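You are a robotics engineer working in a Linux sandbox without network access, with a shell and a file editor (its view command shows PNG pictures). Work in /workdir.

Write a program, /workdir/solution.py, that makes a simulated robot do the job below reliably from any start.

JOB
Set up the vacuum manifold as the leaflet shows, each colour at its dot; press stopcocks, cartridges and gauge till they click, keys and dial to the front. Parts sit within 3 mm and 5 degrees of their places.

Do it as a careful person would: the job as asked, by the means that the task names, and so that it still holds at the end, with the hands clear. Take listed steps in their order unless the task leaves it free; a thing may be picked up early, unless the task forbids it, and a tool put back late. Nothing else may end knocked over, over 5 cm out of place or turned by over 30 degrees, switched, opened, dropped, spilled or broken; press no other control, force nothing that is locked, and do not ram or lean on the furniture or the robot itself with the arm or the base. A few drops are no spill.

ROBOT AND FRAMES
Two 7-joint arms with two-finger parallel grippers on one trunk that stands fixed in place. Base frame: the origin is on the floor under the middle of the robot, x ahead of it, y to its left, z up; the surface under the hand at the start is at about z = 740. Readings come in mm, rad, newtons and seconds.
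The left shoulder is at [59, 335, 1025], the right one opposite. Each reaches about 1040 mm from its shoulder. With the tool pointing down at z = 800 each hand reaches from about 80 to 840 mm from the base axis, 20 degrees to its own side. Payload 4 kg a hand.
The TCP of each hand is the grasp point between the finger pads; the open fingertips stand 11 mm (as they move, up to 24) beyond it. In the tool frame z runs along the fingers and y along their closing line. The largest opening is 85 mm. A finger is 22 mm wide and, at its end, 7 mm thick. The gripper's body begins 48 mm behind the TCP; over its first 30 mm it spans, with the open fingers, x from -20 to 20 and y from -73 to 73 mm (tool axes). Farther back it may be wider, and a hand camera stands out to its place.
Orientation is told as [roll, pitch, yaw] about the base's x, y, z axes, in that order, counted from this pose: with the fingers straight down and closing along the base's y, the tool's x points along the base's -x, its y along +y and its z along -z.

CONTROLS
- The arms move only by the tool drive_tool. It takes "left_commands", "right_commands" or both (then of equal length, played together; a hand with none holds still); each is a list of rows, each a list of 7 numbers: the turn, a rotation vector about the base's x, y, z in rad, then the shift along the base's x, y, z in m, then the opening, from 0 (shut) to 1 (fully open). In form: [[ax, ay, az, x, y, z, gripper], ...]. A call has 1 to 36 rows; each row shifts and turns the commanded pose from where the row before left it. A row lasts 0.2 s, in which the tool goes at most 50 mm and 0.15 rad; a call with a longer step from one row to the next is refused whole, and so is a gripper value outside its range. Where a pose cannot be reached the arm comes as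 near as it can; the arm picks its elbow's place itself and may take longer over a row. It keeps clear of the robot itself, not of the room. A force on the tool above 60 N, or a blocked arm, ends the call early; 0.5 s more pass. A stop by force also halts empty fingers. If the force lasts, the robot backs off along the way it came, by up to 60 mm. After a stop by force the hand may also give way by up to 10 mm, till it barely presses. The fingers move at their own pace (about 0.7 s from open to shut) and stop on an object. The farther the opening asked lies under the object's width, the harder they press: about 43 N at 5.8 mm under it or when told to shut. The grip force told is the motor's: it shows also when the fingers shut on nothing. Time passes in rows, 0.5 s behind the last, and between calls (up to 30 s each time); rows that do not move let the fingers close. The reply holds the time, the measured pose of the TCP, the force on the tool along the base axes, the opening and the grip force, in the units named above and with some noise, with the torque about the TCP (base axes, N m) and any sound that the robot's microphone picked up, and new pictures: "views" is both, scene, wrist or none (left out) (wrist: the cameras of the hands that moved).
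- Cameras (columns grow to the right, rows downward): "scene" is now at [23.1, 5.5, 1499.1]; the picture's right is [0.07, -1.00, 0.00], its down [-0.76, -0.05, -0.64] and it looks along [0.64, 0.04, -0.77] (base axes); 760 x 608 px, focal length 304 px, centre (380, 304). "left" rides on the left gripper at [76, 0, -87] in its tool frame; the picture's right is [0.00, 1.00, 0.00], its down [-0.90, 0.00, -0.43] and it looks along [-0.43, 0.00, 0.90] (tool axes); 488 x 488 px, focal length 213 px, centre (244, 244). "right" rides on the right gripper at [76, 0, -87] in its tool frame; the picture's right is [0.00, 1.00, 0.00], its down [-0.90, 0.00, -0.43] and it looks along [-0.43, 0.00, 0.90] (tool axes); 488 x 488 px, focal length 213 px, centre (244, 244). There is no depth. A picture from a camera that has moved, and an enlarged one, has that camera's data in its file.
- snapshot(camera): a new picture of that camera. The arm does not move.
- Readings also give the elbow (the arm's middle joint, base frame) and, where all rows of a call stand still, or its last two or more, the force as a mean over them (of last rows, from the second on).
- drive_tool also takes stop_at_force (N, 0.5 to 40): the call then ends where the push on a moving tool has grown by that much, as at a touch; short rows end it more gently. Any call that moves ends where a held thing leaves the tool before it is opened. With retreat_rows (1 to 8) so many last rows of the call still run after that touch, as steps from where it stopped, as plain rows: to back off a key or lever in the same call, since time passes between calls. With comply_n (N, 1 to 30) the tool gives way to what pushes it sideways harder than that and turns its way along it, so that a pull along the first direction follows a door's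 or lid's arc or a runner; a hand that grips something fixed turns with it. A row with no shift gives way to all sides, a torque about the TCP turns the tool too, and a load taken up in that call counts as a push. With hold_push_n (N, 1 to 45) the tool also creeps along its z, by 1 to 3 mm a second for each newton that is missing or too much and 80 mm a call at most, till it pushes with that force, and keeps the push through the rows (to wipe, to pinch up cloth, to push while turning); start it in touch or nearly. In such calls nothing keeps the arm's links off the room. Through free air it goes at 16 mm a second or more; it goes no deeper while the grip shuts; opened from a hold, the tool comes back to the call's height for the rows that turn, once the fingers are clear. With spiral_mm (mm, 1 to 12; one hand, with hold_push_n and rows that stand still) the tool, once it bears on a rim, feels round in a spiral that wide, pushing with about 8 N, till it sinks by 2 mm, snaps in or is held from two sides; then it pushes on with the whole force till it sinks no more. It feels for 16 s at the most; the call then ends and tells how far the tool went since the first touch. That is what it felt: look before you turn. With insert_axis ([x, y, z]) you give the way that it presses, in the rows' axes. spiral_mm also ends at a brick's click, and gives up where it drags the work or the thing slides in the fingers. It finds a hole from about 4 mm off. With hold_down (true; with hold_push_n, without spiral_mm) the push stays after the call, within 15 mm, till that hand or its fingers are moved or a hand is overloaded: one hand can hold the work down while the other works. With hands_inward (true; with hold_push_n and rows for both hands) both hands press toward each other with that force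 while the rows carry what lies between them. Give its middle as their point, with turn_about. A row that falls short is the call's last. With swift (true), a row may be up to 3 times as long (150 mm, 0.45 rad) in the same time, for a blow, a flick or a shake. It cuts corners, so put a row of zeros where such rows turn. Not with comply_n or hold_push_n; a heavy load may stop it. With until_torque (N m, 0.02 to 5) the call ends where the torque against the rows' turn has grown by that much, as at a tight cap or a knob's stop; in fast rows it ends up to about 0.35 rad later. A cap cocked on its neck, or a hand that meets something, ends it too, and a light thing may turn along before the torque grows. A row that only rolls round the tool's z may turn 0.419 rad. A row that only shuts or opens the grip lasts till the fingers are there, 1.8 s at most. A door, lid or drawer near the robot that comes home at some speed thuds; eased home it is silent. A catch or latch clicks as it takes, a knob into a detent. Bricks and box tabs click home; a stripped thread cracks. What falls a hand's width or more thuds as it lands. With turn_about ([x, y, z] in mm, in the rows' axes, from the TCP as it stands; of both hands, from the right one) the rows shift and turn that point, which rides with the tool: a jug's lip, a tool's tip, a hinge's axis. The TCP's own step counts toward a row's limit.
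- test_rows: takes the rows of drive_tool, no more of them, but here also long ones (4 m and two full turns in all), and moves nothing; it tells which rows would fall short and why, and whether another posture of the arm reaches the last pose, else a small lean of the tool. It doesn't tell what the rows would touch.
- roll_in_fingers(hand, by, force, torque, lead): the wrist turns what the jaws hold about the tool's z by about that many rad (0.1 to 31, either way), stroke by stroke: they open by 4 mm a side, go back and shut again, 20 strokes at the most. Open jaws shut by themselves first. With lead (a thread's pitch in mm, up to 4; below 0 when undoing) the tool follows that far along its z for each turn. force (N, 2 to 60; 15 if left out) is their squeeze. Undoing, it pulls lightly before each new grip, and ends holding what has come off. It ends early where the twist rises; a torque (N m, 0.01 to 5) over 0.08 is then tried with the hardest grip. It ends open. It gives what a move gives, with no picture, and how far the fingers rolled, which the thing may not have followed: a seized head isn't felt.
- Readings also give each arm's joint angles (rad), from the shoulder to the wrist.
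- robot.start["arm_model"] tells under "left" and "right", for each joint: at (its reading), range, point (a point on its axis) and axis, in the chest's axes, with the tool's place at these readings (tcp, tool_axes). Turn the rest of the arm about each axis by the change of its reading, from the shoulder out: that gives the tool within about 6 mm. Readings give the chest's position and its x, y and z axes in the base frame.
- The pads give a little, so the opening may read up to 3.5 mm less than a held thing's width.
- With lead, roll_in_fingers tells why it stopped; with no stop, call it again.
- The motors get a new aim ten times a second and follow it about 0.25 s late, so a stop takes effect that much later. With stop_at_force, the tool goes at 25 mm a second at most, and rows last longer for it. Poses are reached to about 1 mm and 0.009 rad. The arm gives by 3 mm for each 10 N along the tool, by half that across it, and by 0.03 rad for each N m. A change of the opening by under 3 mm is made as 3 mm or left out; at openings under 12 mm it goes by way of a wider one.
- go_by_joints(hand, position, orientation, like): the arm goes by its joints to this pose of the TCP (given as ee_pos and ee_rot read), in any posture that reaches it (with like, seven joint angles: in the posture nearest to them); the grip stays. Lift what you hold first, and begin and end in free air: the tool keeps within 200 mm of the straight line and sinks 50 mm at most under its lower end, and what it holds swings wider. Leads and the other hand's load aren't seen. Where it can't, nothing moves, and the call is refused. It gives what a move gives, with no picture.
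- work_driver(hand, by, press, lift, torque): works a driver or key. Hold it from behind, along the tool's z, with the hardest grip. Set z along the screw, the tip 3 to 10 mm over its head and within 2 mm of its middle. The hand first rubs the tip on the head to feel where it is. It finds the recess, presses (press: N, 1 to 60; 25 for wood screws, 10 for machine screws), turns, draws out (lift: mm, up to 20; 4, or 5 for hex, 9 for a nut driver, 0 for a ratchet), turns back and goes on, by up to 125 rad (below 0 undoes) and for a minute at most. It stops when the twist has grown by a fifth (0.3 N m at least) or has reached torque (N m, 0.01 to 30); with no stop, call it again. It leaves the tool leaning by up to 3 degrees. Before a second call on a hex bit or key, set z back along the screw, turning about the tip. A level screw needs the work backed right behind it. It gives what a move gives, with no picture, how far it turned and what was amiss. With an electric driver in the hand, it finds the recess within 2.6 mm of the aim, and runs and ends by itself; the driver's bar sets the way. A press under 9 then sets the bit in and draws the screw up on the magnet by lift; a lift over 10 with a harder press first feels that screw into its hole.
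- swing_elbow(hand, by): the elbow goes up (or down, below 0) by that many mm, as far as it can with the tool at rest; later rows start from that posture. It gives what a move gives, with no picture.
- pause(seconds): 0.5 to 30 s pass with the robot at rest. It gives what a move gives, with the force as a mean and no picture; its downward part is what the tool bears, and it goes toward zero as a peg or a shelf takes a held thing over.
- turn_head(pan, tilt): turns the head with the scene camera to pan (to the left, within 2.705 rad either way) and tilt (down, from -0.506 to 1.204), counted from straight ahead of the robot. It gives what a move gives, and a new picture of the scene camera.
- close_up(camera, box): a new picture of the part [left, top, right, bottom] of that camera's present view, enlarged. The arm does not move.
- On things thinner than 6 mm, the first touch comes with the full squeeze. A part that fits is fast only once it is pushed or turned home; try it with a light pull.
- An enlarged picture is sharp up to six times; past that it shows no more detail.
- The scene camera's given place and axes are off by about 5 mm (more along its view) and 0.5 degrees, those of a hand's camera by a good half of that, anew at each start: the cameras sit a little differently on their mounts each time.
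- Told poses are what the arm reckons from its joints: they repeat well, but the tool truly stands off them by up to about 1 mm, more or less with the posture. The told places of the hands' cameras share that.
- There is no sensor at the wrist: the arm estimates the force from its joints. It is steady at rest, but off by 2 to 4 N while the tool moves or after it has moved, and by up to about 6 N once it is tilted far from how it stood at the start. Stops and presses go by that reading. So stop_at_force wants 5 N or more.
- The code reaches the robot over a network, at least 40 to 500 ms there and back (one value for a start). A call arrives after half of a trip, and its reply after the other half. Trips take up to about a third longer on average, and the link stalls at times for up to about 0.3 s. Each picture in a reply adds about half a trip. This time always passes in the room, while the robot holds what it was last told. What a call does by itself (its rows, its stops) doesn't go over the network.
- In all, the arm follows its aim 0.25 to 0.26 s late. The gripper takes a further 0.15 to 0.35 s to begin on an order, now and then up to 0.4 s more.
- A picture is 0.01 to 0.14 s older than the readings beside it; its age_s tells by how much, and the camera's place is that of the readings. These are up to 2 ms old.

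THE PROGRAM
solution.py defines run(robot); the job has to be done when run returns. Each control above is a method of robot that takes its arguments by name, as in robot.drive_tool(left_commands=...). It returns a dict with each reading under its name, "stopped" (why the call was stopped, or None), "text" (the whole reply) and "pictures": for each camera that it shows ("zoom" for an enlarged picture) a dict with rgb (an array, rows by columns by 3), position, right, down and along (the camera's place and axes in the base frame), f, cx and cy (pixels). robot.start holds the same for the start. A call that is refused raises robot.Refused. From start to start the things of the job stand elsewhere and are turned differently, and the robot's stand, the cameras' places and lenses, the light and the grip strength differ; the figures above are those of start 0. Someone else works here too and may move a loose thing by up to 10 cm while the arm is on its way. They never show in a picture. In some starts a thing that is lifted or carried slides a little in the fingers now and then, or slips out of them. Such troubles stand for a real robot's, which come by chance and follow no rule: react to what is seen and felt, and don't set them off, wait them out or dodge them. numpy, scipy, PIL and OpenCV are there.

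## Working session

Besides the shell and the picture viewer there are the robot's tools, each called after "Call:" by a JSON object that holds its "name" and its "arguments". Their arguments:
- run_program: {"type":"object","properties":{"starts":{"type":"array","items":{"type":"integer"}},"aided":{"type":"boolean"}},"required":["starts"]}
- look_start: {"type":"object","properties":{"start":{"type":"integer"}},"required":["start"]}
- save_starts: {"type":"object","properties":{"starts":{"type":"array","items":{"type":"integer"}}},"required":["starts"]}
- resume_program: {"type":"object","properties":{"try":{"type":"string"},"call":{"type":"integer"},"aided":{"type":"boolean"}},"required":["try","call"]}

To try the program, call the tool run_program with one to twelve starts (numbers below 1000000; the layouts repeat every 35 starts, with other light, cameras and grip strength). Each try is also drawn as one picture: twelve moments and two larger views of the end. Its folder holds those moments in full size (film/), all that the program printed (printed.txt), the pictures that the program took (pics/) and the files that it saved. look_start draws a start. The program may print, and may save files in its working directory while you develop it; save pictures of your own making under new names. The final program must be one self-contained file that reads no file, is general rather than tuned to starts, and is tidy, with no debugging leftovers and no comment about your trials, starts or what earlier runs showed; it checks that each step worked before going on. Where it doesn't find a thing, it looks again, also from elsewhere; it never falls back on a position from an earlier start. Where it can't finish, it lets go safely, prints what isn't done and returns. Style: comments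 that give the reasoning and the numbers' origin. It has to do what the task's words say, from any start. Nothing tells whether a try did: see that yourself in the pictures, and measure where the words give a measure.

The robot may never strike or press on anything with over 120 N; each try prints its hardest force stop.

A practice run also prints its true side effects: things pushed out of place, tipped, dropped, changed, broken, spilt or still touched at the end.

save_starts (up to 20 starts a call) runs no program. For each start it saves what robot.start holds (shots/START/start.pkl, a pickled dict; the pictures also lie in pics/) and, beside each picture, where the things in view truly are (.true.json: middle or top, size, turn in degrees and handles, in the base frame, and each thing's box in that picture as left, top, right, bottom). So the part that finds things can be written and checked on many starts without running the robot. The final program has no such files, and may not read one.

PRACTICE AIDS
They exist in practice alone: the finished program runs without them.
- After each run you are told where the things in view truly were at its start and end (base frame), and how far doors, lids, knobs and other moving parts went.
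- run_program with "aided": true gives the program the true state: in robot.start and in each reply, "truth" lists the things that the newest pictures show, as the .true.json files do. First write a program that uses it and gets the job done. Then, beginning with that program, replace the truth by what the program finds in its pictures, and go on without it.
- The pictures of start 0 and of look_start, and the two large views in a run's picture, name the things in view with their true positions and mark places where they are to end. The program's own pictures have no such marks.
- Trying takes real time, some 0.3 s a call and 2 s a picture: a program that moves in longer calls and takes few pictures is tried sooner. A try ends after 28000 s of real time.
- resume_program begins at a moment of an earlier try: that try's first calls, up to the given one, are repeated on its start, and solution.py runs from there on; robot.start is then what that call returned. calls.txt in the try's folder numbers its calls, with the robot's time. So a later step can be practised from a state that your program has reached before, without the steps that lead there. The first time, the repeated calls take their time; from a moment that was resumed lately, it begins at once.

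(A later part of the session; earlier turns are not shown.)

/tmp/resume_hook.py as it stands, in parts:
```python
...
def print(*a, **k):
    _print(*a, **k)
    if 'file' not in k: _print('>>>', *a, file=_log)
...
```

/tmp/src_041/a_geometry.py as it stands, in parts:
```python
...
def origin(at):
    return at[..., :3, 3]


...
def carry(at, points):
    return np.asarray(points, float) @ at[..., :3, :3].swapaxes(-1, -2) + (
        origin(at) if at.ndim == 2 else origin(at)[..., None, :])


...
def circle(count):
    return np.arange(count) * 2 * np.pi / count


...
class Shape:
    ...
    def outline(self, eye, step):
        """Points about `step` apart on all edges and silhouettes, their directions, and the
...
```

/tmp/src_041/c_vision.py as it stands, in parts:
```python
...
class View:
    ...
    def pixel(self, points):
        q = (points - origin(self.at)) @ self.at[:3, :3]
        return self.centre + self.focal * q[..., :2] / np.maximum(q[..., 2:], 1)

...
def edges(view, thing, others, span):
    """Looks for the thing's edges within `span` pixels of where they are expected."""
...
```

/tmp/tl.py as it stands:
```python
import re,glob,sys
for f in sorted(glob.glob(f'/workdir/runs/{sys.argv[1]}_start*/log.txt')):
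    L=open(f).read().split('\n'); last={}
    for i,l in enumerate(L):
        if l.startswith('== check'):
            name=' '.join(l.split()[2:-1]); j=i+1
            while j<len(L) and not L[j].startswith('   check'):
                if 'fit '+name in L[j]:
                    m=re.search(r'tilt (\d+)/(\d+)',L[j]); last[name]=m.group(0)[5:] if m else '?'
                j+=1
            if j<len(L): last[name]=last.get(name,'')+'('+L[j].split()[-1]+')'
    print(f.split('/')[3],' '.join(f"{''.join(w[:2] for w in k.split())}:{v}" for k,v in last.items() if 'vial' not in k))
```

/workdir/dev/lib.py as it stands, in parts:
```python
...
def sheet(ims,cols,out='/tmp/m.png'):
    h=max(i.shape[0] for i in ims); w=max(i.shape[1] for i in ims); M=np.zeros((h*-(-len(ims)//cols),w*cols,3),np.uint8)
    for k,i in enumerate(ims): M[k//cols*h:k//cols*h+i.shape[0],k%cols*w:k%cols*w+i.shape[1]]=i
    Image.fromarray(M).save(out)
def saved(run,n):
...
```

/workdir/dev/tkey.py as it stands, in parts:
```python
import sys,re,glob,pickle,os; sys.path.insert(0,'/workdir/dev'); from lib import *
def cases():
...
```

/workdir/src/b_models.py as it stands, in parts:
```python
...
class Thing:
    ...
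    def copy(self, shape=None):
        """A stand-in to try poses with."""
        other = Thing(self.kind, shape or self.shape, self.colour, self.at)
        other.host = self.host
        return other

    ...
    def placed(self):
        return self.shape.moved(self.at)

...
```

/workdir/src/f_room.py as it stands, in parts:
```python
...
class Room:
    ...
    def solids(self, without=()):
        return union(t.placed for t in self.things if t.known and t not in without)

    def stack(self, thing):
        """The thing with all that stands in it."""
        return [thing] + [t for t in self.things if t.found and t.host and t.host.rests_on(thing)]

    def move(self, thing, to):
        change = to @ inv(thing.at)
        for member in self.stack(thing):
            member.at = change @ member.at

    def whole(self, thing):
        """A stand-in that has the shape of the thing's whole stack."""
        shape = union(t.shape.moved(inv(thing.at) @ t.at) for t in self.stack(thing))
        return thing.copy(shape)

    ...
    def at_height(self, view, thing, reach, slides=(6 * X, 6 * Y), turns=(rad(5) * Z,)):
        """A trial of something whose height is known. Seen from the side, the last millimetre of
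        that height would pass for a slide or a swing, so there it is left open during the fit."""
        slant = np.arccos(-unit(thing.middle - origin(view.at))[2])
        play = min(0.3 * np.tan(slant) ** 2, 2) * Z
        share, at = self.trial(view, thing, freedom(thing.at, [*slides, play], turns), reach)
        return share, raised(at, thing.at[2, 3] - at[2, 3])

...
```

Call:
{"name": "run_program", "arguments": {"starts": [12,13,14,15,16,18,19], "aided": true}}

```text
start 12: the program ran to its end; ended at 1197 s after 628 calls; force stops 0; side effects: none; picture: runs/043_start12/film.png
truly, at the start (base frame, mm): manifold base middle [516.0, 101.0, 759.0], turned 171.0 degrees; red catch vial middle [589.0, 225.0, 766.0], turned 103.0 degrees; yellow catch vial middle [498.0, 257.0, 766.0], turned 52.0 degrees; green catch vial middle [762.0, -26.0, 766.0], turned 165.0 degrees; blue catch vial middle [453.0, 240.0, 766.0], turned -56.0 degrees; black catch vial middle [715.0, 297.0, 766.0], turned 98.0 degrees; glass chamber middle [445.0, 404.0, 775.0], turned -108.0 degrees; manifold top plate middle [588.0, 501.0, 754.0], turned 98.0 degrees; red luer stopcock middle [532.0, -101.0, 765.0], turned -95.0 degrees; red silica cartridge middle [666.0, -198.0, 780.0], turned -75.0 degrees; yellow luer stopcock middle [525.0, -184.0, 765.0], turned -95.0 degrees; yellow silica cartridge middle [644.0, -116.0, 780.0], turned -75.0 degrees; green luer stopcock middle [536.0, -59.0, 765.0], turned -95.0 degrees; green silica cartridge middle [634.0, -76.0, 780.0], turned -75.0 degrees; blue luer stopcock middle [522.0, -226.0, 765.0], turned -95.0 degrees; blue silica cartridge middle [623.0, -35.0, 780.0], turned -75.0 degrees
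truly, at the end (base frame, mm): manifold base middle [516.0, 101.0, 759.0], turned 171.0 degrees; glass chamber middle [526.0, 99.0, 789.0], turned 171.0 degrees; manifold top plate middle [525.0, 99.0, 833.0], turned 171.0 degrees; red silica cartridge middle [612.0, 85.0, 894.0], turned -69.0 degrees; yellow luer stopcock middle [579.0, 95.0, 854.0], turned 171.0 degrees; yellow silica cartridge middle [578.0, 90.0, 894.0], turned 157.0 degrees; green luer stopcock middle [546.0, 101.0, 854.0], turned 170.0 degrees; green silica cartridge middle [545.0, 96.0, 895.0], turned -174.0 degrees; blue luer stopcock middle [512.0, 106.0, 854.0], turned 171.0 degrees; blue silica cartridge middle [511.0, 101.0, 894.0], turned -39.0 degrees; black luer stopcock middle [478.0, 111.0, 854.0], turned 171.0 degrees; black silica cartridge middle [478.0, 106.0, 894.0], turned -24.0 degrees; vacuum gauge middle [436.0, 113.0, 871.0], turned 171.0 degrees; stopcock block middle [533.0, -159.0, 748.0], turned -95.0 degrees; cartridge block middle [644.0, -116.0, 748.0], turned -75.0 degrees
the manifold is set up

start 13: the program ran to its end; ended at 1046 s after 642 calls; force stops 0; side effects: none; picture: runs/043_start13/film.png
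truly, at the start (base frame, mm): manifold base middle [369.0, 123.0, 759.0], turned -170.0 degrees; red catch vial middle [678.0, 61.0, 766.0], turned 23.0 degrees; yellow catch vial middle [614.0, 80.0, 766.0], turned 6.0 degrees; green catch vial middle [735.0, -173.0, 766.0], turned 76.0 degrees; blue catch vial middle [642.0, 313.0, 766.0], turned 16.0 degrees; black catch vial middle [556.0, 143.0, 766.0], turned -73.0 degrees; glass chamber middle [421.0, 375.0, 775.0], turned -39.0 degrees; manifold top plate middle [632.0, 472.0, 754.0], turned -65.0 degrees; red luer stopcock middle [480.0, -102.0, 765.0], turned -66.0 degrees; red silica cartridge middle [629.0, -264.0, 780.0], turned -92.0 degrees; yellow luer stopcock middle [514.0, -179.0, 765.0], turned -66.0 degrees; yellow silica cartridge middle [633.0, -180.0, 780.0], turned -92.0 degrees; green luer stopcock middle [463.0, -64.0, 765.0], turned -66.0 degrees; green silica cartridge middle [634.0, -138.0, 780.0], turned -92.0 degrees; blue luer stopcock middle [531.0, -217.0, 765.0], turned -66.0 degrees; blue silica cartridge middle [636.0, -96.0, 780.0], turned -92.0 degrees
truly, at the end (base frame, mm): manifold base middle [369.0, 123.0, 759.0], turned -170.0 degrees; glass chamber middle [379.0, 124.0, 789.0], turned 10.0 degrees; manifold top plate middle [380.0, 124.0, 833.0], turned -170.0 degrees; red luer stopcock middle [465.0, 144.0, 854.0], turned -168.0 degrees; red silica cartridge middle [467.0, 139.0, 894.0], turned -155.0 degrees; yellow luer stopcock middle [432.0, 138.0, 854.0], turned -169.0 degrees; yellow silica cartridge middle [433.0, 133.0, 894.0], turned 179.0 degrees; green luer stopcock middle [398.0, 132.0, 854.0], turned -170.0 degrees; green silica cartridge middle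 [399.0, 127.0, 894.0], turned 129.0 degrees; blue luer stopcock middle [365.0, 127.0, 854.0], turned -170.0 degrees; blue silica cartridge middle [366.0, 121.0, 895.0], turned 116.0 degrees; black luer stopcock middle [331.0, 121.0, 854.0], turned -170.0 degrees; black silica cartridge middle [332.0, 116.0, 894.0], turned 173.0 degrees; vacuum gauge middle [291.0, 108.0, 871.0], turned -171.0 degrees; stopcock block middle [508.0, -153.0, 748.0], turned -66.0 degrees; cartridge block middle [633.0, -180.0, 748.0], turned -93.0 degrees
the manifold is set up

start 14: the program ran to its end; ended at 1518 s after 722 calls; force stops 0; side effects: none; picture: runs/043_start14/film.png
truly, at the start (base frame, mm): manifold base middle [490.0, 239.0, 759.0], turned 167.0 degrees; red catch vial middle [710.0, -25.0, 766.0], turned -50.0 degrees; yellow catch vial middle [716.0, 124.0, 766.0], turned 73.0 degrees; green catch vial middle [679.0, -124.0, 766.0], turned -165.0 degrees; blue catch vial middle [790.0, 475.0, 766.0], turned 66.0 degrees; black catch vial middle [635.0, 67.0, 766.0], turned -52.0 degrees; glass chamber middle [495.0, 543.0, 775.0], turned 108.0 degrees; manifold top plate middle [642.0, 501.0, 754.0], turned -97.0 degrees; red luer stopcock middle [423.0, -59.0, 765.0], turned -63.0 degrees; red silica cartridge middle [606.0, -168.0, 780.0], turned -85.0 degrees; yellow luer stopcock middle [461.0, -134.0, 765.0], turned -63.0 degrees; yellow silica cartridge middle [598.0, -85.0, 780.0], turned -85.0 degrees; green luer stopcock middle [404.0, -22.0, 765.0], turned -63.0 degrees; green silica cartridge middle [594.0, -43.0, 780.0], turned -85.0 degrees; blue luer stopcock middle [480.0, -172.0, 765.0], turned -63.0 degrees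; blue silica cartridge middle [590.0, -1.0, 780.0], turned -85.0 degrees
truly, at the end (base frame, mm): manifold base middle [490.0, 239.0, 759.0], turned 167.0 degrees; glass chamber middle [499.0, 237.0, 789.0], turned -13.0 degrees; manifold top plate middle [498.0, 237.0, 833.0], turned 167.0 degrees; red luer stopcock middle [586.0, 222.0, 854.0], turned 167.0 degrees; red silica cartridge middle [584.0, 217.0, 895.0], turned 125.0 degrees; yellow luer stopcock middle [552.0, 230.0, 854.0], turned 168.0 degrees; yellow silica cartridge middle [551.0, 225.0, 894.0], turned -132.0 degrees; green luer stopcock middle [519.0, 237.0, 854.0], turned 167.0 degrees; green silica cartridge middle [518.0, 232.0, 894.0], turned 152.0 degrees; blue luer stopcock middle [486.0, 245.0, 854.0], turned 167.0 degrees; blue silica cartridge middle [485.0, 240.0, 894.0], turned -177.0 degrees; black luer stopcock middle [453.0, 252.0, 854.0], turned 170.0 degrees; black silica cartridge middle [452.0, 247.0, 894.0], turned 94.0 degrees; vacuum gauge middle [411.0, 256.0, 871.0], turned 167.0 degrees; stopcock block middle [454.0, -109.0, 748.0], turned -63.0 degrees; cartridge block middle [598.0, -85.0, 748.0], turned -85.0 degrees
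the place of the black cartridge keeps moving
the place of the black cartridge keeps moving
the place of the black cartridge keeps moving
the manifold is set up

start 15: the program ran to its end; ended at 1453 s after 700 calls; force stops 0; side effects: none; picture: runs/043_start15/film.png
truly, at the start (base frame, mm): manifold base middle [424.0, 139.0, 759.0], turned -9.0 degrees; red catch vial middle [361.0, -168.0, 766.0], turned -1.0 degrees; yellow catch vial middle [670.0, 57.0, 766.0], turned -38.0 degrees; green catch vial middle [557.0, -51.0, 766.0], turned 124.0 degrees; blue catch vial middle [378.0, 11.0, 766.0], turned -54.0 degrees; black catch vial middle [777.0, -250.0, 766.0], turned -43.0 degrees; glass chamber middle [516.0, 487.0, 775.0], turned 87.0 degrees; manifold top plate middle [672.0, 474.0, 754.0], turned 141.0 degrees; red luer stopcock middle [563.0, -169.0, 765.0], turned -90.0 degrees; red silica cartridge middle [674.0, -233.0, 780.0], turned -82.0 degrees; yellow luer stopcock middle [564.0, -253.0, 765.0], turned -90.0 degrees; yellow silica cartridge middle [663.0, -150.0, 780.0], turned -82.0 degrees; green luer stopcock middle [563.0, -127.0, 765.0], turned -90.0 degrees; green silica cartridge middle [657.0, -108.0, 780.0], turned -82.0 degrees; blue luer stopcock middle [564.0, -295.0, 765.0], turned -90.0 degrees; blue silica cartridge middle [651.0, -67.0, 780.0], turned -82.0 degrees
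truly, at the end (base frame, mm): manifold base middle [424.0, 139.0, 759.0], turned -9.0 degrees; red catch vial middle [328.0, 155.0, 787.0], turned -14.0 degrees; yellow catch vial middle [361.0, 150.0, 787.0], turned 54.0 degrees; green catch vial middle [395.0, 144.0, 787.0], turned 44.0 degrees; blue catch vial middle [428.0, 139.0, 787.0], turned -80.0 degrees; black catch vial middle [462.0, 132.0, 787.0], turned -37.0 degrees; glass chamber middle [414.0, 140.0, 789.0], turned -9.0 degrees; manifold top plate middle [413.0, 140.0, 833.0], turned -9.0 degrees; red luer stopcock middle [326.0, 149.0, 854.0], turned -8.0 degrees; red silica cartridge middle [326.0, 154.0, 894.0], turned -11.0 degrees; yellow luer stopcock middle [359.0, 144.0, 854.0], turned -8.0 degrees; yellow silica cartridge middle [360.0, 149.0, 894.0], turned -10.0 degrees; green luer stopcock middle [392.0, 138.0, 854.0], turned -10.0 degrees; green silica cartridge middle [393.0, 143.0, 894.0], turned -171.0 degrees; blue luer stopcock middle [426.0, 132.0, 854.0], turned -9.0 degrees; blue silica cartridge middle [427.0, 138.0, 894.0], turned -70.0 degrees
the manifold is set up

start 16: the program ran to its end; ended at 1178 s after 688 calls; force stops 0; side effects: none; picture: runs/043_start16/film.png
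truly, at the start (base frame, mm): manifold base middle [463.0, 112.0, 759.0], turned 164.0 degrees; red catch vial middle [647.0, 69.0, 766.0], turned -145.0 degrees; yellow catch vial middle [610.0, 323.0, 766.0], turned -124.0 degrees; green catch vial middle [643.0, 273.0, 766.0], turned 1.0 degrees; blue catch vial middle [703.0, 97.0, 766.0], turned 53.0 degrees; black catch vial middle [567.0, 300.0, 766.0], turned -95.0 degrees; glass chamber middle [416.0, 325.0, 775.0], turned -8.0 degrees; manifold top plate middle [765.0, 455.0, 754.0], turned 129.0 degrees; red luer stopcock middle [471.0, -90.0, 765.0], turned -63.0 degrees; red silica cartridge middle [720.0, -209.0, 780.0], turned -96.0 degrees; yellow luer stopcock middle [509.0, -165.0, 765.0], turned -63.0 degrees; yellow silica cartridge middle [730.0, -126.0, 780.0], turned -96.0 degrees; green luer stopcock middle [452.0, -53.0, 765.0], turned -63.0 degrees; green silica cartridge middle [734.0, -84.0, 780.0], turned -96.0 degrees; blue luer stopcock middle [528.0, -202.0, 765.0], turned -63.0 degrees; blue silica cartridge middle [739.0, -42.0, 780.0], turned -96.0 degrees
truly, at the end (base frame, mm): manifold base middle [463.0, 112.0, 759.0], turned 164.0 degrees; glass chamber middle [473.0, 110.0, 789.0], turned -17.0 degrees; manifold top plate middle [474.0, 110.0, 833.0], turned 163.0 degrees; red luer stopcock middle [559.0, 90.0, 854.0], turned 165.0 degrees; red silica cartridge middle [558.0, 84.0, 894.0], turned 76.0 degrees; yellow luer stopcock middle [527.0, 99.0, 854.0], turned 164.0 degrees; yellow silica cartridge middle [525.0, 94.0, 894.0], turned 85.0 degrees; green luer stopcock middle [494.0, 109.0, 854.0], turned 163.0 degrees; green silica cartridge middle [493.0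, 104.0, 894.0], turned 72.0 degrees; blue luer stopcock middle [462.0, 119.0, 854.0], turned 163.0 degrees; blue silica cartridge middle [460.0, 114.0, 894.0], turned 133.0 degrees; black luer stopcock middle [429.0, 128.0, 854.0], turned 164.0 degrees; black silica cartridge middle [428.0, 123.0, 894.0], turned 104.0 degrees; vacuum gauge middle [387.0, 135.0, 871.0], turned 163.0 degrees; stopcock block middle [502.0, -140.0, 748.0], turned -63.0 degrees; cartridge block middle [730.0, -126.0, 748.0], turned -97.0 degrees
the manifold is set up

start 18: the program ran to its end; ended at 1113 s after 638 calls; force stops 0; side effects: none; picture: runs/043_start18/film.png
truly, at the start (base frame, mm): manifold base middle [654.0, 180.0, 759.0], turned -89.0 degrees; red catch vial middle [619.0, 374.0, 766.0], turned -45.0 degrees; yellow catch vial middle [635.0, 427.0, 766.0], turned -5.0 degrees; green catch vial middle [479.0, -7.0, 766.0], turned 91.0 degrees; blue catch vial middle [559.0, 147.0, 766.0], turned -43.0 degrees; black catch vial middle [859.0, 88.0, 766.0], turned -136.0 degrees; glass chamber middle [563.0, 526.0, 775.0], turned 91.0 degrees; manifold top plate middle [791.0, 501.0, 754.0], turned -81.0 degrees; red luer stopcock middle [613.0, -72.0, 765.0], turned -86.0 degrees; red silica cartridge middle [750.0, -222.0, 780.0], turned -88.0 degrees; yellow luer stopcock middle [619.0, -156.0, 765.0], turned -86.0 degrees; yellow silica cartridge middle [748.0, -138.0, 780.0], turned -88.0 degrees; green luer stopcock middle [611.0, -30.0, 765.0], turned -86.0 degrees; green silica cartridge middle [747.0, -96.0, 780.0], turned -88.0 degrees; blue luer stopcock middle [621.0, -198.0, 765.0], turned -86.0 degrees; blue silica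 cartridge middle [746.0, -54.0, 780.0], turned -88.0 degrees
truly, at the end (base frame, mm): manifold base middle [654.0, 180.0, 759.0], turned -89.0 degrees; glass chamber middle [654.0, 190.0, 789.0], turned -90.0 degrees; manifold top plate middle [653.0, 190.0, 833.0], turned -90.0 degrees; red luer stopcock middle [648.0, 278.0, 854.0], turned -89.0 degrees; red silica cartridge middle [653.0, 278.0, 894.0], turned -165.0 degrees; yellow luer stopcock middle [648.0, 244.0, 854.0], turned -89.0 degrees; yellow silica cartridge middle [653.0, 245.0, 894.0], turned -121.0 degrees; green luer stopcock middle [648.0, 211.0, 854.0], turned -93.0 degrees; green silica cartridge middle [653.0, 210.0, 894.0], turned -127.0 degrees; blue luer stopcock middle [648.0, 176.0, 854.0], turned -90.0 degrees; blue silica cartridge middle [653.0, 176.0, 894.0], turned -79.0 degrees; black luer stopcock middle [649.0, 142.0, 854.0], turned -89.0 degrees; black silica cartridge middle [654.0, 142.0, 894.0], turned -74.0 degrees; vacuum gauge middle [654.0, 100.0, 871.0], turned -89.0 degrees; stopcock block middle [623.0, -130.0, 748.0], turned -87.0 degrees
the yellow cartridge does not go in
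the manifold is set up

start 19: the program ran to its end; ended at 1225 s after 675 calls; force stops 0; side effects: none; picture: runs/043_start19/film.png
truly, at the start (base frame, mm): manifold base middle [430.0, 237.0, 759.0], turned 100.0 degrees; red catch vial middle [733.0, 10.0, 766.0], turned -178.0 degrees; yellow catch vial middle [593.0, 481.0, 766.0], turned 16.0 degrees; green catch vial middle [361.0, 7.0, 766.0], turned -48.0 degrees; blue catch vial middle [620.0, 268.0, 766.0], turned -5.0 degrees; black catch vial middle [680.0, 36.0, 766.0], turned 52.0 degrees; glass chamber middle [464.0, 539.0, 775.0], turned -47.0 degrees; manifold top plate middle [688.0, 495.0, 754.0], turned 97.0 degrees; red luer stopcock middle [537.0, -72.0, 765.0], turned -88.0 degrees; red silica cartridge middle [661.0, -217.0, 780.0], turned -81.0 degrees; yellow luer stopcock middle [539.0, -156.0, 765.0], turned -88.0 degrees; yellow silica cartridge middle [648.0, -134.0, 780.0], turned -81.0 degrees; green luer stopcock middle [535.0, -30.0, 765.0], turned -88.0 degrees; green silica cartridge middle [641.0, -92.0, 780.0], turned -81.0 degrees; blue luer stopcock middle [540.0, -198.0, 765.0], turned -88.0 degrees; blue silica cartridge middle [634.0, -51.0, 780.0], turned -81.0 degrees
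truly, at the end (base frame, mm): manifold base middle [430.0, 237.0, 759.0], turned 100.0 degrees; glass chamber middle [432.0, 227.0, 789.0], turned -80.0 degrees; manifold top plate middle [433.0, 227.0, 833.0], turned 100.0 degrees; red luer stopcock middle [453.0, 141.0, 854.0], turned 100.0 degrees; red silica cartridge middle [448.0, 140.0, 894.0], turned -34.0 degrees; yellow luer stopcock middle [447.0, 174.0, 854.0], turned 100.0 degrees; yellow silica cartridge middle [442.0, 173.0, 894.0], turned 101.0 degrees; green luer stopcock middle [441.0, 208.0, 854.0], turned 100.0 degrees; green silica cartridge middle [436.0, 207.0, 894.0], turned 70.0 degrees; blue luer stopcock middle [435.0, 241.0, 854.0], turned 100.0 degrees; blue silica cartridge middle [430.0, 240.0, 894.0], turned 114.0 degrees; black luer stopcock middle [429.0, 275.0, 854.0], turned 100.0 degrees; black silica cartridge middle [424.0, 274.0, 894.0], turned 40.0 degrees; vacuum gauge middle [417.0, 315.0, 871.0], turned 100.0 degrees; stopcock block middle [543.0, -130.0, 748.0], turned -88.0 degrees; cartridge block middle [648.0, -134.0, 748.0], turned -81.0 degrees
the manifold is set up
```

```bash
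cd /workdir; python3 /tmp/tl.py '043' | grep ^043; show(){ awk "/== install $2/{f=1} f&&/== install/&&!/$2/{exit} f" runs/$1*/log.txt | grep -v "search\|   rim" | cut -c1-165 | awk '/== approach/{g=1} g' | tail -n ${3:-45}; }; show 043_start18 "green stopcock" 60 | uniq -w 25; echo; show 043_start14 "black stopcock" 60 | uniq -w 25; echo; show 042_start5 "blue stopcock" 45 | uniq -w 25
```

```text
043_start12 ch:0/0(0.19) pl:2/0(0.37) rest:1/0(0.29) grst:1/0(0.21) yest:1/0(0.16) blst:?(0.29) blst:1/0(0.09) ga:?(0.24) reca:1/0(0.27) blca:?(0.2) yeca:7/0(0.27) grca:6/1(0.35) blca:3/0(0.17)
043_start13 ch:1/0(0.34) pl:0/0(0.83) rest:1/0(0.51) grst:1/0(0.17) yest:1/0(0.3) blst:?(0.19) blst:1/0(0.16) ga:?(0.13) blca:?(0.26) blca:5/1(0.19) grca:5/0(0.31) yeca:0/0(0.33) reca:0/1(0.34)
043_start14 ch:0/0(0.35) pl:1/0(0.49) rest:1/0(0.15) grst:1/0(0.13) yest:0/0(0.18) blst:?(0.52) blst:0/0(0.17) ga:?(0.29) blca:?(0.11) blca:4/0(0.19) grca:5/1(0.2) yeca:1/1(0.21) reca:4/1(0.33)
043_start15 ch:1/0(0.31) pl:1/0(0.42) rest:0/0(0.33) grst:0/0(0.09) yest:0/0(0.32) blst:?(0.23) blst:0/0(0.09) ga:?(0.07) reca:1/1(0.23) blca:?(0.21) blca:5/1(0.43) yeca:7/0(0.24) grca:5/0(0.17)
043_start16 ch:0/0(0.14) pl:1/0(0.38) rest:0/0(0.43) grst:0/0(0.44) yest:0/0(0.23) blst:?(0.48) blst:1/0(0.32) ga:?(0.26) blca:?(0.19) blca:6/1(0.11) grca:8/0(0.24) yeca:1/1(0.2) reca:8/0(0.18)
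043_start18 ch:1/0(0.39) pl:1/0(0.36) rest:1/0(0.23) grst:0/0(0.71) yest:1/0(0.18) blst:?(0.5) blst:0/0(0.23) ga:?(0.23) blca:7/0(0.14) grca:5/0(0.2) yeca:2/1(0.29) blca:?(0.19) reca:1/0(0.17)
043_start19 ch:1/0(0.28) pl:3/0(0.72) rest:1/0(0.15) grst:0/0(0.24) yest:0/0(0.09) blst:?(0.58) blst:0/0(0.44) ga:?(0.14) blca:?(0.17) blca:4/1(0.22) grca:4/0(0.19) yeca:1/1(0.19) reca:1/0(0.13)
== approach left cpu71
257 t484 l drive 20 [ 44.7 241.1  99.4] at [657.6, 210.7, 898.4] F [0.6, -0.1, 0.3] w 13.7 51.2 q [0.237, 0.737, 0.051, 1.265, -0.005, 1.009, -0.206]
258 close_up {'camera': 'left', 'box': [164, 187, 326, 349]}
   fit plate q0.78 d [-0.2 -0.1  0. ] [ 0.   0.  -0.1] at [655.  190.2 819. ] -89.4 | err [ 1.  -0.8  0. ] yaw -0 tilt 0/0
   fit plate q0.79 d [-1.2 -0.1  0. ] [ 0.   0.  -1.6] at [655.  190.2 819. ] -89.4 | err [ 1.  -0.8  0. ] yaw -0 tilt 0/0
== feel left cpu71
259 t488 l drive 13 [  0.    0.  -26.9] at [657.4, 210.4, 883.5] F [-0.2, 0.2, 2.3] w 13.7 50.9 q [0.237, 0.752, 0.049, 1.285, -0.007, 0.974, -0.208] stopped in row 
260 t488 l drive 2 [0. 0. 4.] at [657.4, 210.2, 887.3] F [0.0, 0.6, 0.0] w 13.7 50.2
261 close_up {'camera': 'left', 'box': [164, 188, 326, 350]}
   fit plate q0.78 d [0.2 0.1 0. ] [0. 0. 0.] at [655.2 190.3 819. ] -89.4 | err [ 1.2 -0.7  0.1] yaw -0 tilt 0/0
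   fit plate q0.79 d [-0.8  4.1  0. ] [0. 0. 0.] at [655.2 190.3 819. ] -89.4 | err [ 1.2 -0.7  0.1] yaw -0 tilt 0/0
   fit green stopcock q0.72 d [ 0.2 -0.   0. ] [ 0.  -0.2 -0.2] at [660.7 210.2 848.8] -89.6 | err [ 0.6 -0.8 -0.2] yaw -1 tilt 0/0
== enter left cpu72
262 t490 l drive 1 [-5.7  0.4 -0.8] at [651.2, 210.8, 886.6] F [0.9, 1.1, 0.5] w 13.7 51.0
263 t492 l drive 13 [  0.    0.  -22.1] at [651.3, 210.5, 881.0] F [1.0, 0.1, 1.8] w 13.7 51.1 q [0.229, 0.742, 0.031, 1.316, 0.005, 0.953, -0.154] stopped in row 7 
== wiggle cpu72
264 t496 l drive 18 [  0.   0. -12.] at [652.5, 210.5, 874.9] F [-4.1, 1.5, 11.2] w 13.7 50.8 q [0.227, 0.75, 0.031, 1.323, 0.005, 0.935, -0.154] heard: snap
265 t497 l drive 1 [0.  0.  5.9] at [652.3, 210.5, 874.9] F [-1.1, 1.0, 2.1] w 13.7 50.5
266 t499 l drive 1 [0. 0. 0.] at [652.3, 210.5, 874.8] F [-0.4, 0.7, 1.2] w 18.5 0.2
267 t500 l drive 3 [ 0.  0. 36.] at [652.0, 210.5, 911.6] F [0.3, 1.6, -1.4] w 18.5 0.0
== check green stopcock cpu72
268 t502 l drive 7 [-2.1 -0.1  2.4] at [649.6, 210.9, 913.6] F [0.1, 1.4, 1.8] w 18.5 0.1
269 close_up {'camera': 'left', 'box': [165, 167, 327, 329]}
   fit plate q0.86 d [ 0.7  0.1 -0. ] [ 0.   0.  -0.2] at [655.8 190.4 819. ] -89.5 | err [ 0.8 -0.6  0. ] yaw -1 tilt 0/0
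   fit green stopcock q0.84 d [-0.3  0.2 -0.3] [ 0.4 -0.4 -3.4] at [655.3 210.7 837.7] -93.0 | err [ 0.2 -0.2 -0.4] yaw 0 tilt 1/0
   check 0.71

== approach left cpu78
326 t718 l drive 17 [ 39.2 173.   10.3] at [482.4, 77.2, 808.8] F [0.9, 0.0, 0.3] w 13.7 50.9 q [0.592, 0.703, 0.072, 1.674, -0.047, 0.759, 0.344]
327 t722 l drive 18 [-28.6 160.8  89.4] at [453.5, 237.8, 898.6] F [-0.2, 0.2, 0.3] w 13.7 50.7 q [0.567, 0.452, 0.599, 1.88, -0.449, 0.965, -0.963]
328 t724 l drive 3 [-3.4  7.7 -0.1] at [450.3, 245.8, 898.8] F [0.2, -0.5, 0.5] w 13.7 51.1
329 close_up {'camera': 'left', 'box': [162, 165, 324, 327]}
   fit plate q0.66 d [-0.1  0.9  0. ] [ 0.  0. -0.] at [498.1 238.5 819. ] 167.6 | err [-0.9  0.5  0. ] yaw 1 tilt 0/0
== feel left cpu78
330 t728 l drive 14 [  0.    0.  -27.3] at [450.5, 245.8, 883.5] F [1.4, 0.6, 0.8] w 13.7 50.6 q [0.548, 0.471, 0.609, 1.92, -0.496, 0.92, -1.011] stopped in row 11 
331 t729 l drive 2 [0. 0. 4.] at [450.5, 246.0, 887.3] F [0.2, 0.4, -0.4] w 13.7 50.4
332 close_up {'camera': 'left', 'box': [162, 168, 324, 330]}
   fit plate q0.64 d [-0.2 -0.1  0. ] [ 0.   0.  -0.1] at [497.9 238.4 819. ] 167.5 | err [-1.1  0.4  0. ] yaw 0 tilt 0/0
   fit black stopcock q0.74 d [-0.4  0.1  0.2] [ 0.  -0.  -0.7] at [449.6 243.3 849.1] 166.9 
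== enter left cpu79
333 t731 l drive 1 [ 1.5  5.5 -0.8] at [451.7, 251.2, 886.2] F [0.8, 1.7, 0.8] w 13.7 50.8
334 t734 l drive 12 [  0.    0.  -21.7] at [452.0, 251.1, 877.2] F [1.6, 2.1, 0.1] w 13.7 51.1 stopped in row 9 (left hand): the force on the tool changed by as much
== press cpu79
335 t736 l drive 2 [ 0.1  0.1 -3. ] at [452.3, 251.0, 877.1] F [0.3, 2.2, 5.8] w 13.7 50.5
336 t737 l drive 2 [-0.3  0.1 -3. ] at [452.3, 251.1, 877.0] F [-1.0, 1.0, 12.5] w 13.7 50.5
337 t738 l drive 2 [-0.5 -0.1 -3. ] at [452.3, 251.1, 876.9] F [-1.2, 2.8, 18.5] w 13.7 51.3
338 t739 l drive 2 [-0.5  0.2 -3. ] at [451.9, 251.1, 875.9] F [-1.7, 1.8, 23.0] w 13.7 50.5 heard: snap
339 t741 l drive 2 [ 1.  -0.3 10.7] at [452.0, 250.9, 876.0] F [2.3, 2.2, -0.5] w 13.7 50.4
340 t742 l drive 1 [0. 0. 0.] at [452.0, 250.9, 875.9] F [2.1, 2.3, -0.9] w 18.4 0.1
341 t744 l drive 3 [ 0.   0.  34.7] at [451.7, 251.3, 910.5] F [2.5, 0.8, -1.3] w 18.4 0.1
== check black stopcock cpu79
342 t750 l drive 25 [-42.6   1.4   3. ] at [409.0, 252.9, 912.6] F [-0.2, 1.8, -0.7] w 18.4 0.0 q [0.297, 0.433, 0.133, 1.796, -0.07, 1.14, 0.726]
343 t752 l drive 6 [-6.8  0.9  0.5] at [402.9, 253.5, 913.9] F [0.9, -0.7, -1.3] w 18.4 0.2
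344 close_up {'camera': 'left', 'box': [67, 143, 229, 305]}
   fit plate q0.69 d [ 0.6 -0.4 -0. ] [0.  0.  0.1] at [498.5 237.9 819. ] 167.6 | err [-0.5 -0.1 -0. ] yaw 1 tilt 0/0
   fit plate q0.70 d [-1.5 -0.4 -0. ] [ 0.   0.  -1.5] at [498.4 237.9 819. ] 167.5 | err [-0.6 -0.1 -0. ] yaw 1 tilt 0/0
   fit black stopcock q0.79 d [ 0.2  0.5 -0.5] [-0.4  0.   2.3] at [451.9 248.8 837.5] 169.8 
   check 0.52

409 t774 l drive 8 [-10.4   3.2  24.6] at [506.8, 89.4, 911.0] F [1.3, 0.7, -0.4] w 13.6 38.4
410 close_up {'camera': 'left', 'box': [162, 176, 324, 338]}
   fit plate q0.74 d [ 0.  -0.3  0. ] [0.  0.  0.2] at [518.4 100.5 819. ] -104.7 | err [ 0.4 -0.5  0. ] yaw 0 tilt 0/0
   fit plate q0.65 d [ 3.1 -0.3  0. ] [ 0.   0.  -1.3] at [518.4 100.5 819. ] -104.7 | err [ 0.4 -0.5  0. ] yaw 0 tilt 0/0
== feel left cpu84
411 t778 l drive 16 [  0.    0.  -40.6] at [506.7, 90.1, 882.6] F [-0.6, 0.2, 2.4] w 13.3 38.6 q [0.38, 0.56, -0.15, 1.677, 0.094, 0.785, 0.037] stopped in row 13 (l
412 t779 l drive 2 [0. 0. 4.] at [506.4, 90.3, 886.3] F [0.0, -0.6, 0.3] w 13.3 38.4
413 close_up {'camera': 'left', 'box': [163, 178, 325, 340]}
   fit plate q0.75 d [0.  0.1 0. ] [ 0.  0. -0.] at [518.4 100.6 819. ] -104.7 | err [ 0.4 -0.4  0. ] yaw 0 tilt 0/0
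   fit plate q0.73 d [ 0.  -0.9  0. ] [ 0.  0. -3.] at [518.4 100.6 819. ] -104.7 | err [ 0.4 -0.4  0. ] yaw 0 tilt 0/0
   fit blue stopcock q0.68 d [ 0.1 -0.3  0. ] [-0.1 -0.1 -0.4] at [509.5  88.6 848.7] -105.2 | err [-0.5 -0.  -0.3] yaw 1 tilt 0/2
== approach left cpu85
414 t782 l drive 5 [11.1 -2.6 24.3] at [517.2, 87.2, 910.5] F [-1.8, 1.5, 0.0] w 13.3 38.1
415 close_up {'camera': 'left', 'box': [166, 182, 328, 344]}
   fit plate q0.83 d [-0.  -0.2  0. ] [ 0.  0. -0.] at [518.4 100.4 819. ] -104.7 | err [ 0.4 -0.6  0. ] yaw 0 tilt 0/0
== feel left cpu85
416 t786 l drive 16 [  0.    0.  -39.9] at [517.2, 87.4, 882.4] F [-0.7, -0.1, 1.8] w 13.3 38.7 q [0.347, 0.588, -0.18, 1.627, 0.094, 0.822, 0.134] stopped in row 13
417 t787 l drive 2 [0. 0. 4.] at [517.6, 87.6, 886.2] F [0.0, 0.1, -1.3] w 13.3 38.5
418 close_up {'camera': 'left', 'box': [168, 186, 330, 348]}
   fit plate q0.82 d [0.  0.4 0. ] [ 0.   0.  -0.3] at [518.4 100.8 819. ] -105.0 | err [ 0.4 -0.2  0. ] yaw 0 tilt 0/0
   fit blue stopcock q0.69 d [ 0.  -0.1  0. ] [-0.1 -0.2 -4.8] at [520.1  85.5 848.8] -109.9 | err [ 0.4  0.3 -0.2] yaw 1 tilt 0/1
   fit blue stopcock q0.76 d [ 0.5 -0.5  0. ] [-1.1 -1.3 -5.2] at [520.6  85.1 848.8] -110.3 | err [ 0.6  0.2 -0.3] yaw 1 tilt 2/1
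== enter left cpu86
419 t789 l drive 1 [-5.5  1.5 -0.8] at [512.3, 88.9, 885.1] F [1.4, -0.3, 0.1] w 13.3 38.5
420 t791 l drive 12 [  0.    0.  -21.7] at [511.7, 88.9, 880.7] F [0.0, 0.6, 0.7] w 13.3 38.7 stopped in row 7 (left hand): the force on the tool changed by as much 
== wiggle cpu86
421 t795 l drive 18 [  0.   0. -12.] at [511.6, 89.5, 874.9] F [-5.3, 4.9, 15.2] w 13.3 39.0 q [0.38, 0.588, -0.152, 1.653, 0.105, 0.798, 0.065] heard: snap
422 t796 l drive 1 [0.  0.  6.2] at [511.5, 89.3, 874.9] F [-0.2, 2.7, 2.4] w 13.3 38.8
423 t798 l drive 1 [0. 0. 0.] at [512.3, 89.2, 875.3] F [0.3, 1.6, 1.0] w 17.8 0.1
424 t799 l drive 3 [ 0.   0.  35.2] at [512.5, 88.9, 910.1] F [-0.6, 0.2, -1.6] w 17.8 0.1
== check blue stopcock cpu86
425 t803 l drive 17 [ -2.5 -50.2   3.9] at [509.9, 38.1, 913.8] F [1.2, 0.5, -0.7] w 17.8 0.1 q [0.627, 0.843, 0.145, 1.026, -0.11, 1.539, -1.045]
426 close_up {'camera': 'left', 'box': [122, 118, 284, 280]}
   fit plate q0.89 d [-0.4 -0.4  0. ] [0.  0.  0.3] at [518.  100.4 819. ] -104.7 | err [-0.  -0.6  0. ] yaw 0 tilt 0/0
   fit blue stopcock q0.97 d [-0.4  0.2 -0. ] [-0.3 -0.3 -3.4] at [514.1  87.2 838. ] -108.0 | err [-0.7 -0.2 -0.1] yaw -0 tilt 0/0
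   fit blue stopcock q0.89 d [-0.4  0.3 -0.4] [-4.9  3.4  8.6] at [514.   87.3 837.6] -96.1 | err [-1.1 -1.1 -0.4] yaw 12 tilt 1/0
   fit blue stopcock q0.97 d [-0.3  0.2  0.1] [-1.9 -5.9 -3.4] at [514.1  87.2 838.1] -108.0 | err [-0.7 -0.2  0.1] yaw -0 tilt 0/0
   check 0.64
```

```bash
cd /workdir; cat > /tmp/st.py <<'E'
import re,glob,sys,numpy as np
rows=[]
for f in sorted(glob.glob('/workdir/runs/%s_start*/log.txt'%sys.argv[1])):
    T=open(f).read()
    for blk in T.split('== install ')[1:]:
        name=' '.join(blk.split()[:2])
        if 'stopcock' not in name or '== check' not in blk: continue
        pre,post=blk.rsplit('== enter',1) if '== enter' in blk else (blk,blk)
        ent,chk=post.split('== check',1)
        pl=re.findall(r'fit plate q\S+ .* at \[[^\]]*\] (\S+)',chk); st=re.findall(r'fit %s q(\S+) .* at \[[^\]]*\] (\S+)'%name,chk)
        if not pl or not st: continue
        best=max(st,key=lambda s:float(s[0])); e=(float(best[1])-float(pl[0])+180)%360-180
        zs=re.findall(r'at \[\S+ \S+ (\S+)\].*stopped',ent); rim=re.findall(r'rim \[\s*\S+\s+\S+\s+(\S+?)\s*\]',ent)
        rows.append((f.split('/')[3],name[:4],'wiggle' in ent,round(e,1),round(float(rim[0])-float(zs[0]),1) if zs and rim else None, 'snap' in ent.split('== press')[0]))
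for w in (False,True):
    e=np.array([r[3] for r in rows if r[2]==w]); print(w,len(e),e.mean().round(2),e.std().round(2),np.sort(e))
print([r for r in rows if abs(r[3])>2])
E
python3 /tmp/st.py '04[23]'; python3 /tmp/st.py '04[01]'
```

```text
False 31 0.26 1.04 [-1.7 -1.4 -1.3 -1.1 -0.9 -0.7 -0.7 -0.6 -0.6 -0.5 -0.2 -0.1 -0.1  0.
  0.1  0.2  0.4  0.6  0.7  0.8  0.9  0.9  1.   1.1  1.2  1.3  1.4  1.4
  1.5  2.2  2.4]
True 34 0.12 1.13 [-3.4 -3.3 -1.1 -0.8 -0.6 -0.5 -0.5 -0.4 -0.4 -0.2 -0.2 -0.2  0.   0.
  0.   0.1  0.3  0.3  0.4  0.4  0.5  0.5  0.5  0.6  0.7  0.8  0.9  1.
  1.1  1.1  1.4  1.4  1.4  2.4]
[('042_start11', 'red ', False, 2.4, 6.1, False), ('042_start5', 'blue', True, -3.3, 1.7, True), ('043_start14', 'blac', False, 2.2, 6.3, False), ('043_start18', 'gree', True, -3.4, 2.5, True), ('043_start18', 'blac', True, 2.4, 1.9, True)]
False 12 -0.21 1.11 [-3.5 -0.8 -0.5 -0.4 -0.4  0.1  0.2  0.3  0.4  0.6  0.7  0.8]
True 28 0.22 2.36 [-3.3 -1.8 -1.5 -1.2 -1.2 -1.  -0.9 -0.7 -0.7 -0.5 -0.5 -0.4  0.   0.
  0.   0.1  0.2  0.3  0.4  0.4  0.4  0.5  0.8  0.9  1.   1.5  2.3 11.1]
[('040_start7', 'yell', False, -3.5, 6.1, False), ('040_start7', 'blue', True, -3.3, 1.6, True), ('041_start4', 'yell', True, 2.3, 1.7, False), ('041_start6', 'red ', True, 11.1, 1.9, True)]
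```

```bash
cd /workdir; for f in runs/0[34]*/printed.txt; do echo "$(echo $f | cut -d/ -f2): $(grep -E 'slipped|^moved|not where|not found|met something|shut to|keeps|does not' $f | sort | uniq -c | tr -s ' ' | tr '\n' ';' | cut -c1-200)"; done; awk '/== install black cartridge/{f=1} f' runs/043_start14*/log.txt | grep -v "drive\|rim" | cut -c1-150 | head -70
```

```text
030_start8: 
031_start0:  1 not found: yellow stopcock;
032_start0:  2 not found: yellow stopcock;
033_start1: 
034_start1:  1 moved: yellow stopcock; 12 not found: yellow stopcock;
035_start1:  1 the place of the yellow cartridge keeps moving; 2 the yellow cartridge does not go in; 10 the yellow cartridge does not meet the rim of its place;
036_start7: 
037_start7:  1 moved: black cartridge; 10 the black cartridge does not go in;
038_start17: 
038_start3: 
038_start7:  9 not found: blue cartridge; 1 the black cartridge does not sit right; 1 the blue cartridge does not sit right;
038_start9:  1 moved: plate; 1 the black cartridge does not go in; 1 the plate is not where it was; 1 the yellow vial does not go to its place held like this;
039_start7: 
040_start3:  1 the yellow cartridge does not go in;
040_start4:  14 moved: rack; 2 not found: plate; 1 the plate slipped out of the fingers;
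040_start7: 
040_start8: 
041_start10: 
041_start2:  2 the black cartridge does not go in; 1 the green cartridge does not go in;
041_start3: 
041_start4:  1 the chamber slipped out of the fingers; 4 the place of the black cartridge keeps moving;
041_start5: 
041_start6: 
042_start0: 
042_start1: 
042_start11: 
042_start12:  14 moved: rack;
042_start5: 
042_start6:  1 the red cartridge is not where it was;
043_start12: 
043_start13: 
043_start14:  3 the place of the black cartridge keeps moving;
043_start15: 
043_start16: 
043_start18:  1 the yellow cartridge does not go in;
043_start19: 
== install black cartridge cpu106
== pick black cartridge cpu106
== plan black cartridge cpu106
   plan left cost 8.2 width (15, 27) spot (0, 0, 22) lean 45 direct
457 snapshot {'camera': 'left'}
   fit black cartridge q0.76 d [-2.9  1.4 -0.1] [0. 0. 0.] at [ 601.8 -126.8  748.4] 95.6 
   search black cartridge 121 0.37 [ 600.7 -126.2  748.5]
   fit black cartridge q0.77 d [ 1.1 -0.6 -0.1] [0. 0. 0.] at [ 601.8 -126.8  748.4] 95.6 
== plan black cartridge cpu106
   plan right cost 11.2 width (20.8, 28) spot (0, 0, 45) lean 0 relay [ 605. -128.  748.] tilt 0
465 close_up {'camera': 'right', 'box': [159, 160, 321, 322]}
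   fit black cartridge q0.62 d [-1.5 -1.5  0. ] [0. 0. 0.] at [ 600.4 -128.3  748.5] 95.6 
   search black cartridge 29 0.45 [ 599.8 -128.8  748.5]
   fit black cartridge q0.62 d [0.5 0.5 0. ] [0. 0. 0.] at [ 600.4 -128.3  748.5] 95.6 
472 close_up {'camera': 'right', 'box': [159, 177, 321, 339]}
   fit black cartridge q0.48 d [-0.5 -0.5  0. ] [-0. -0. -0.] at [ 600.4 -128.5  748.5] 95.7 
== plan black cartridge cpu107
   plan right cost 11.2 width (20.8, 28) spot (0, 0, 45) lean 0 relay [ 605. -128.  748.] tilt 0
== approach right cpu107
475 close_up {'camera': 'right', 'box': [157, 132, 343, 318]}
   fit rack q0.18 d [ 0.6  0.1 -0. ] [ 0.   0.  -0.6] at [601.3 -86.3 740. ] 95.0 
   search rack 21 0.23 [594.6 -86.4 740. ]
   fit rack q0.44 d [1.1 0.8 0. ] [0.  0.  1.3] at [595.7 -85.6 740. ] 95.4 
477 snapshot {'camera': 'right'}
   fit rack q0.61 d [-3.8  0.7  0. ] [ 0.   0.  -0.1] at [596.8 -85.7 740. ] 95.5 
   search rack 121 0.33 [597.6 -86.4 740. ]
   fit rack q0.62 d [-0.8  0.7  0. ] [ 0.   0.  -0.1] at [596.8 -85.7 740. ] 95.5 
479 close_up {'camera': 'right', 'box': [157, 131, 344, 318]}
   fit rack q0.42 d [-1.  -0.2  0. ] [ 0.   0.  -0.1] at [595.8 -85.9 740. ] 95.4 
   search rack 21 0.20 [595.8 -85.7 740. ]
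   fit rack q0.42 d [ 0.  -0.2  0. ] [ 0.   0.  -0.1] at [595.8 -85.9 740. ] 95.4 
481 snapshot {'camera': 'right'}
   fit rack q0.58 d [ 0.1 -0.1  0. ] [ 0.   0.  -0.1] at [596.9 -85.8 740. ] 95.4 
   search rack 121 0.34 [597.8 -86.7 740. ]
   fit rack q0.57 d [-0.9  0.9  0. ] [ 0.   0.  -0.1] at [596.9 -85.8 740. ] 95.4 
483 close_up {'camera': 'right', 'box': [158, 132, 344, 318]}
   fit rack q0.42 d [-1.2 -0.2  0. ] [ 0.  0. -0.] at [595.6 -86.  740. ] 95.3 
   search rack 21 0.21 [594.9 -85.8 740. ]
   fit rack q0.42 d [ 0.8 -0.2  0. ] [ 0.  0. -0.] at [595.6 -86.  740. ] 95.3 
485 snapshot {'camera': 'right'}
   fit rack q0.61 d [-0.  -0.2  0. ] [0.  0.  0.1] at [596.8 -85.9 740. ] 95.5 
   search rack 121 0.33 [597.9 -87.8 740. ]
   fit rack q0.61 d [-1.   1.8  0. ] [0.  0.  0.1] at [596.8 -85.9 740. ] 95.5 
>>> the place of the black cartridge keeps moving
== plan black cartridge cpu110
   plan right cost 11.2 width (20.8, 28) spot (0, 0, 45) lean 0 relay [ 601. -128.  748.] tilt 0
== approach right cpu111
487 close_up {'camera': 'right', 'box': [153, 139, 330, 316]}
   fit rack q0.40 d [-0.5  0.1  0. ] [0.  0.  0.1] at [596.3 -85.8 740. ] 95.5 
   search rack 21 0.17 [597.8 -85.9 740. ]
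   fit rack q0.39 d [-1.5  0.1  0. ] [0.  0.  1.6] at [596.3 -85.8 740. ] 95.5 
489 snapshot {'camera': 'right'}
   fit rack q0.70 d [0.7 0.6 0. ] [ 0.   0.  -0.1] at [597.6 -85.4 740. ] 95.4 
   search rack 121 0.46 [594.8 -84.9 740. ]
   fit rack q0.69 d [ 2.7 -0.5  0. ] [0.  0.  2.9] at [597.5 -85.4 740. ] 95.3 
491 close_up {'camera': 'right', 'box': [154, 138, 331, 315]}
   fit rack q0.40 d [-1.3 -0.1  0. ] [0.  0.  0.1] at [596.2 -85.5 740. ] 95.4 
   search rack 21 0.17 [597.6 -85.4 740. ]
   fit rack q0.41 d [-1.3 -0.2  0. ] [0.  0.  0.1] at [596.3 -85.5 740. ] 95.5 
493 snapshot {'camera': 'right'}
   fit rack q0.69 d [-0.2 -0.1  0. ] [ 0.  0. -0.] at [597.3 -85.5 740. ] 95.3 
   search rack 121 0.46 [594.6 -86.4 740. ]
   fit rack q0.69 d [2.8 0.9 0. ] [0. 0. 3.] at [597.3 -85.5 740. ] 95.3 
495 close_up {'camera': 'right', 'box': [154, 139, 330, 315]}
   fit rack q0.42 d [-0.9 -0.2  0. ] [0.  0.  0.4] at [596.5 -85.6 740. ] 95.7 
   search rack 21 0.17 [596.3 -85.5 740. ]
   fit rack q0.38 d [ 0.1 -0.2  0. ] [0.  0.  3.1] at [596.5 -85.6 740. ] 93.9 
497 snapshot {'camera': 'right'}
   fit rack q0.67 d [-0.1 -0.1  0. ] [ 0.  0. -0.] at [597.3 -85.6 740. ] 95.3 
   search rack 121 0.50 [596.3 -85.5 740. ]
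```

```bash
cd /workdir; cat > /tmp/k1.py <<'E'
import sys,re; sys.path.insert(0,'/workdir/dev'); from lib import *
ims=[]
L=open(glob.glob('/workdir/runs/041_start4*/log.txt')[0]).read().split('\n')
i=next(i for i,l in enumerate(L) if 'keeps moving' in l); n4=[int(l.split()[0]) for l in L[:i] if 'close_up' in l][-1]
for run,n in (('043_start14',479),('043_start14',491),('041_start4',n4)):
    v,room=saved(run,n); t=room.racks[1]; s,at=room.at_height(v,t,5); room.move(t,at); w=room.whole(t)
    e=edges(v,w,room.solids(room.stack(t)),3); print(s,e.sought,len(e.points))
    im=np.clip(v.rgb,0,255).astype(np.uint8).copy()
    for p in v.pixel(w.placed.outline(origin(v.at),2)[0]): cv2.circle(im,tuple(np.round(p).astype(int).tolist()),0,(0,255,255),-1)
    for p in v.pixel(carry(w.at,e.points)): cv2.circle(im,tuple(np.round(p).astype(int).tolist()),1,(255,0,255),-1)
    ims.append(im)
sheet(ims,3)
E
python3 /tmp/k1.py
```

```text
0.42646996814760363 60.0 168
0.39349245336630756 60.0 159
0.41567460317460314 60.0 225
```

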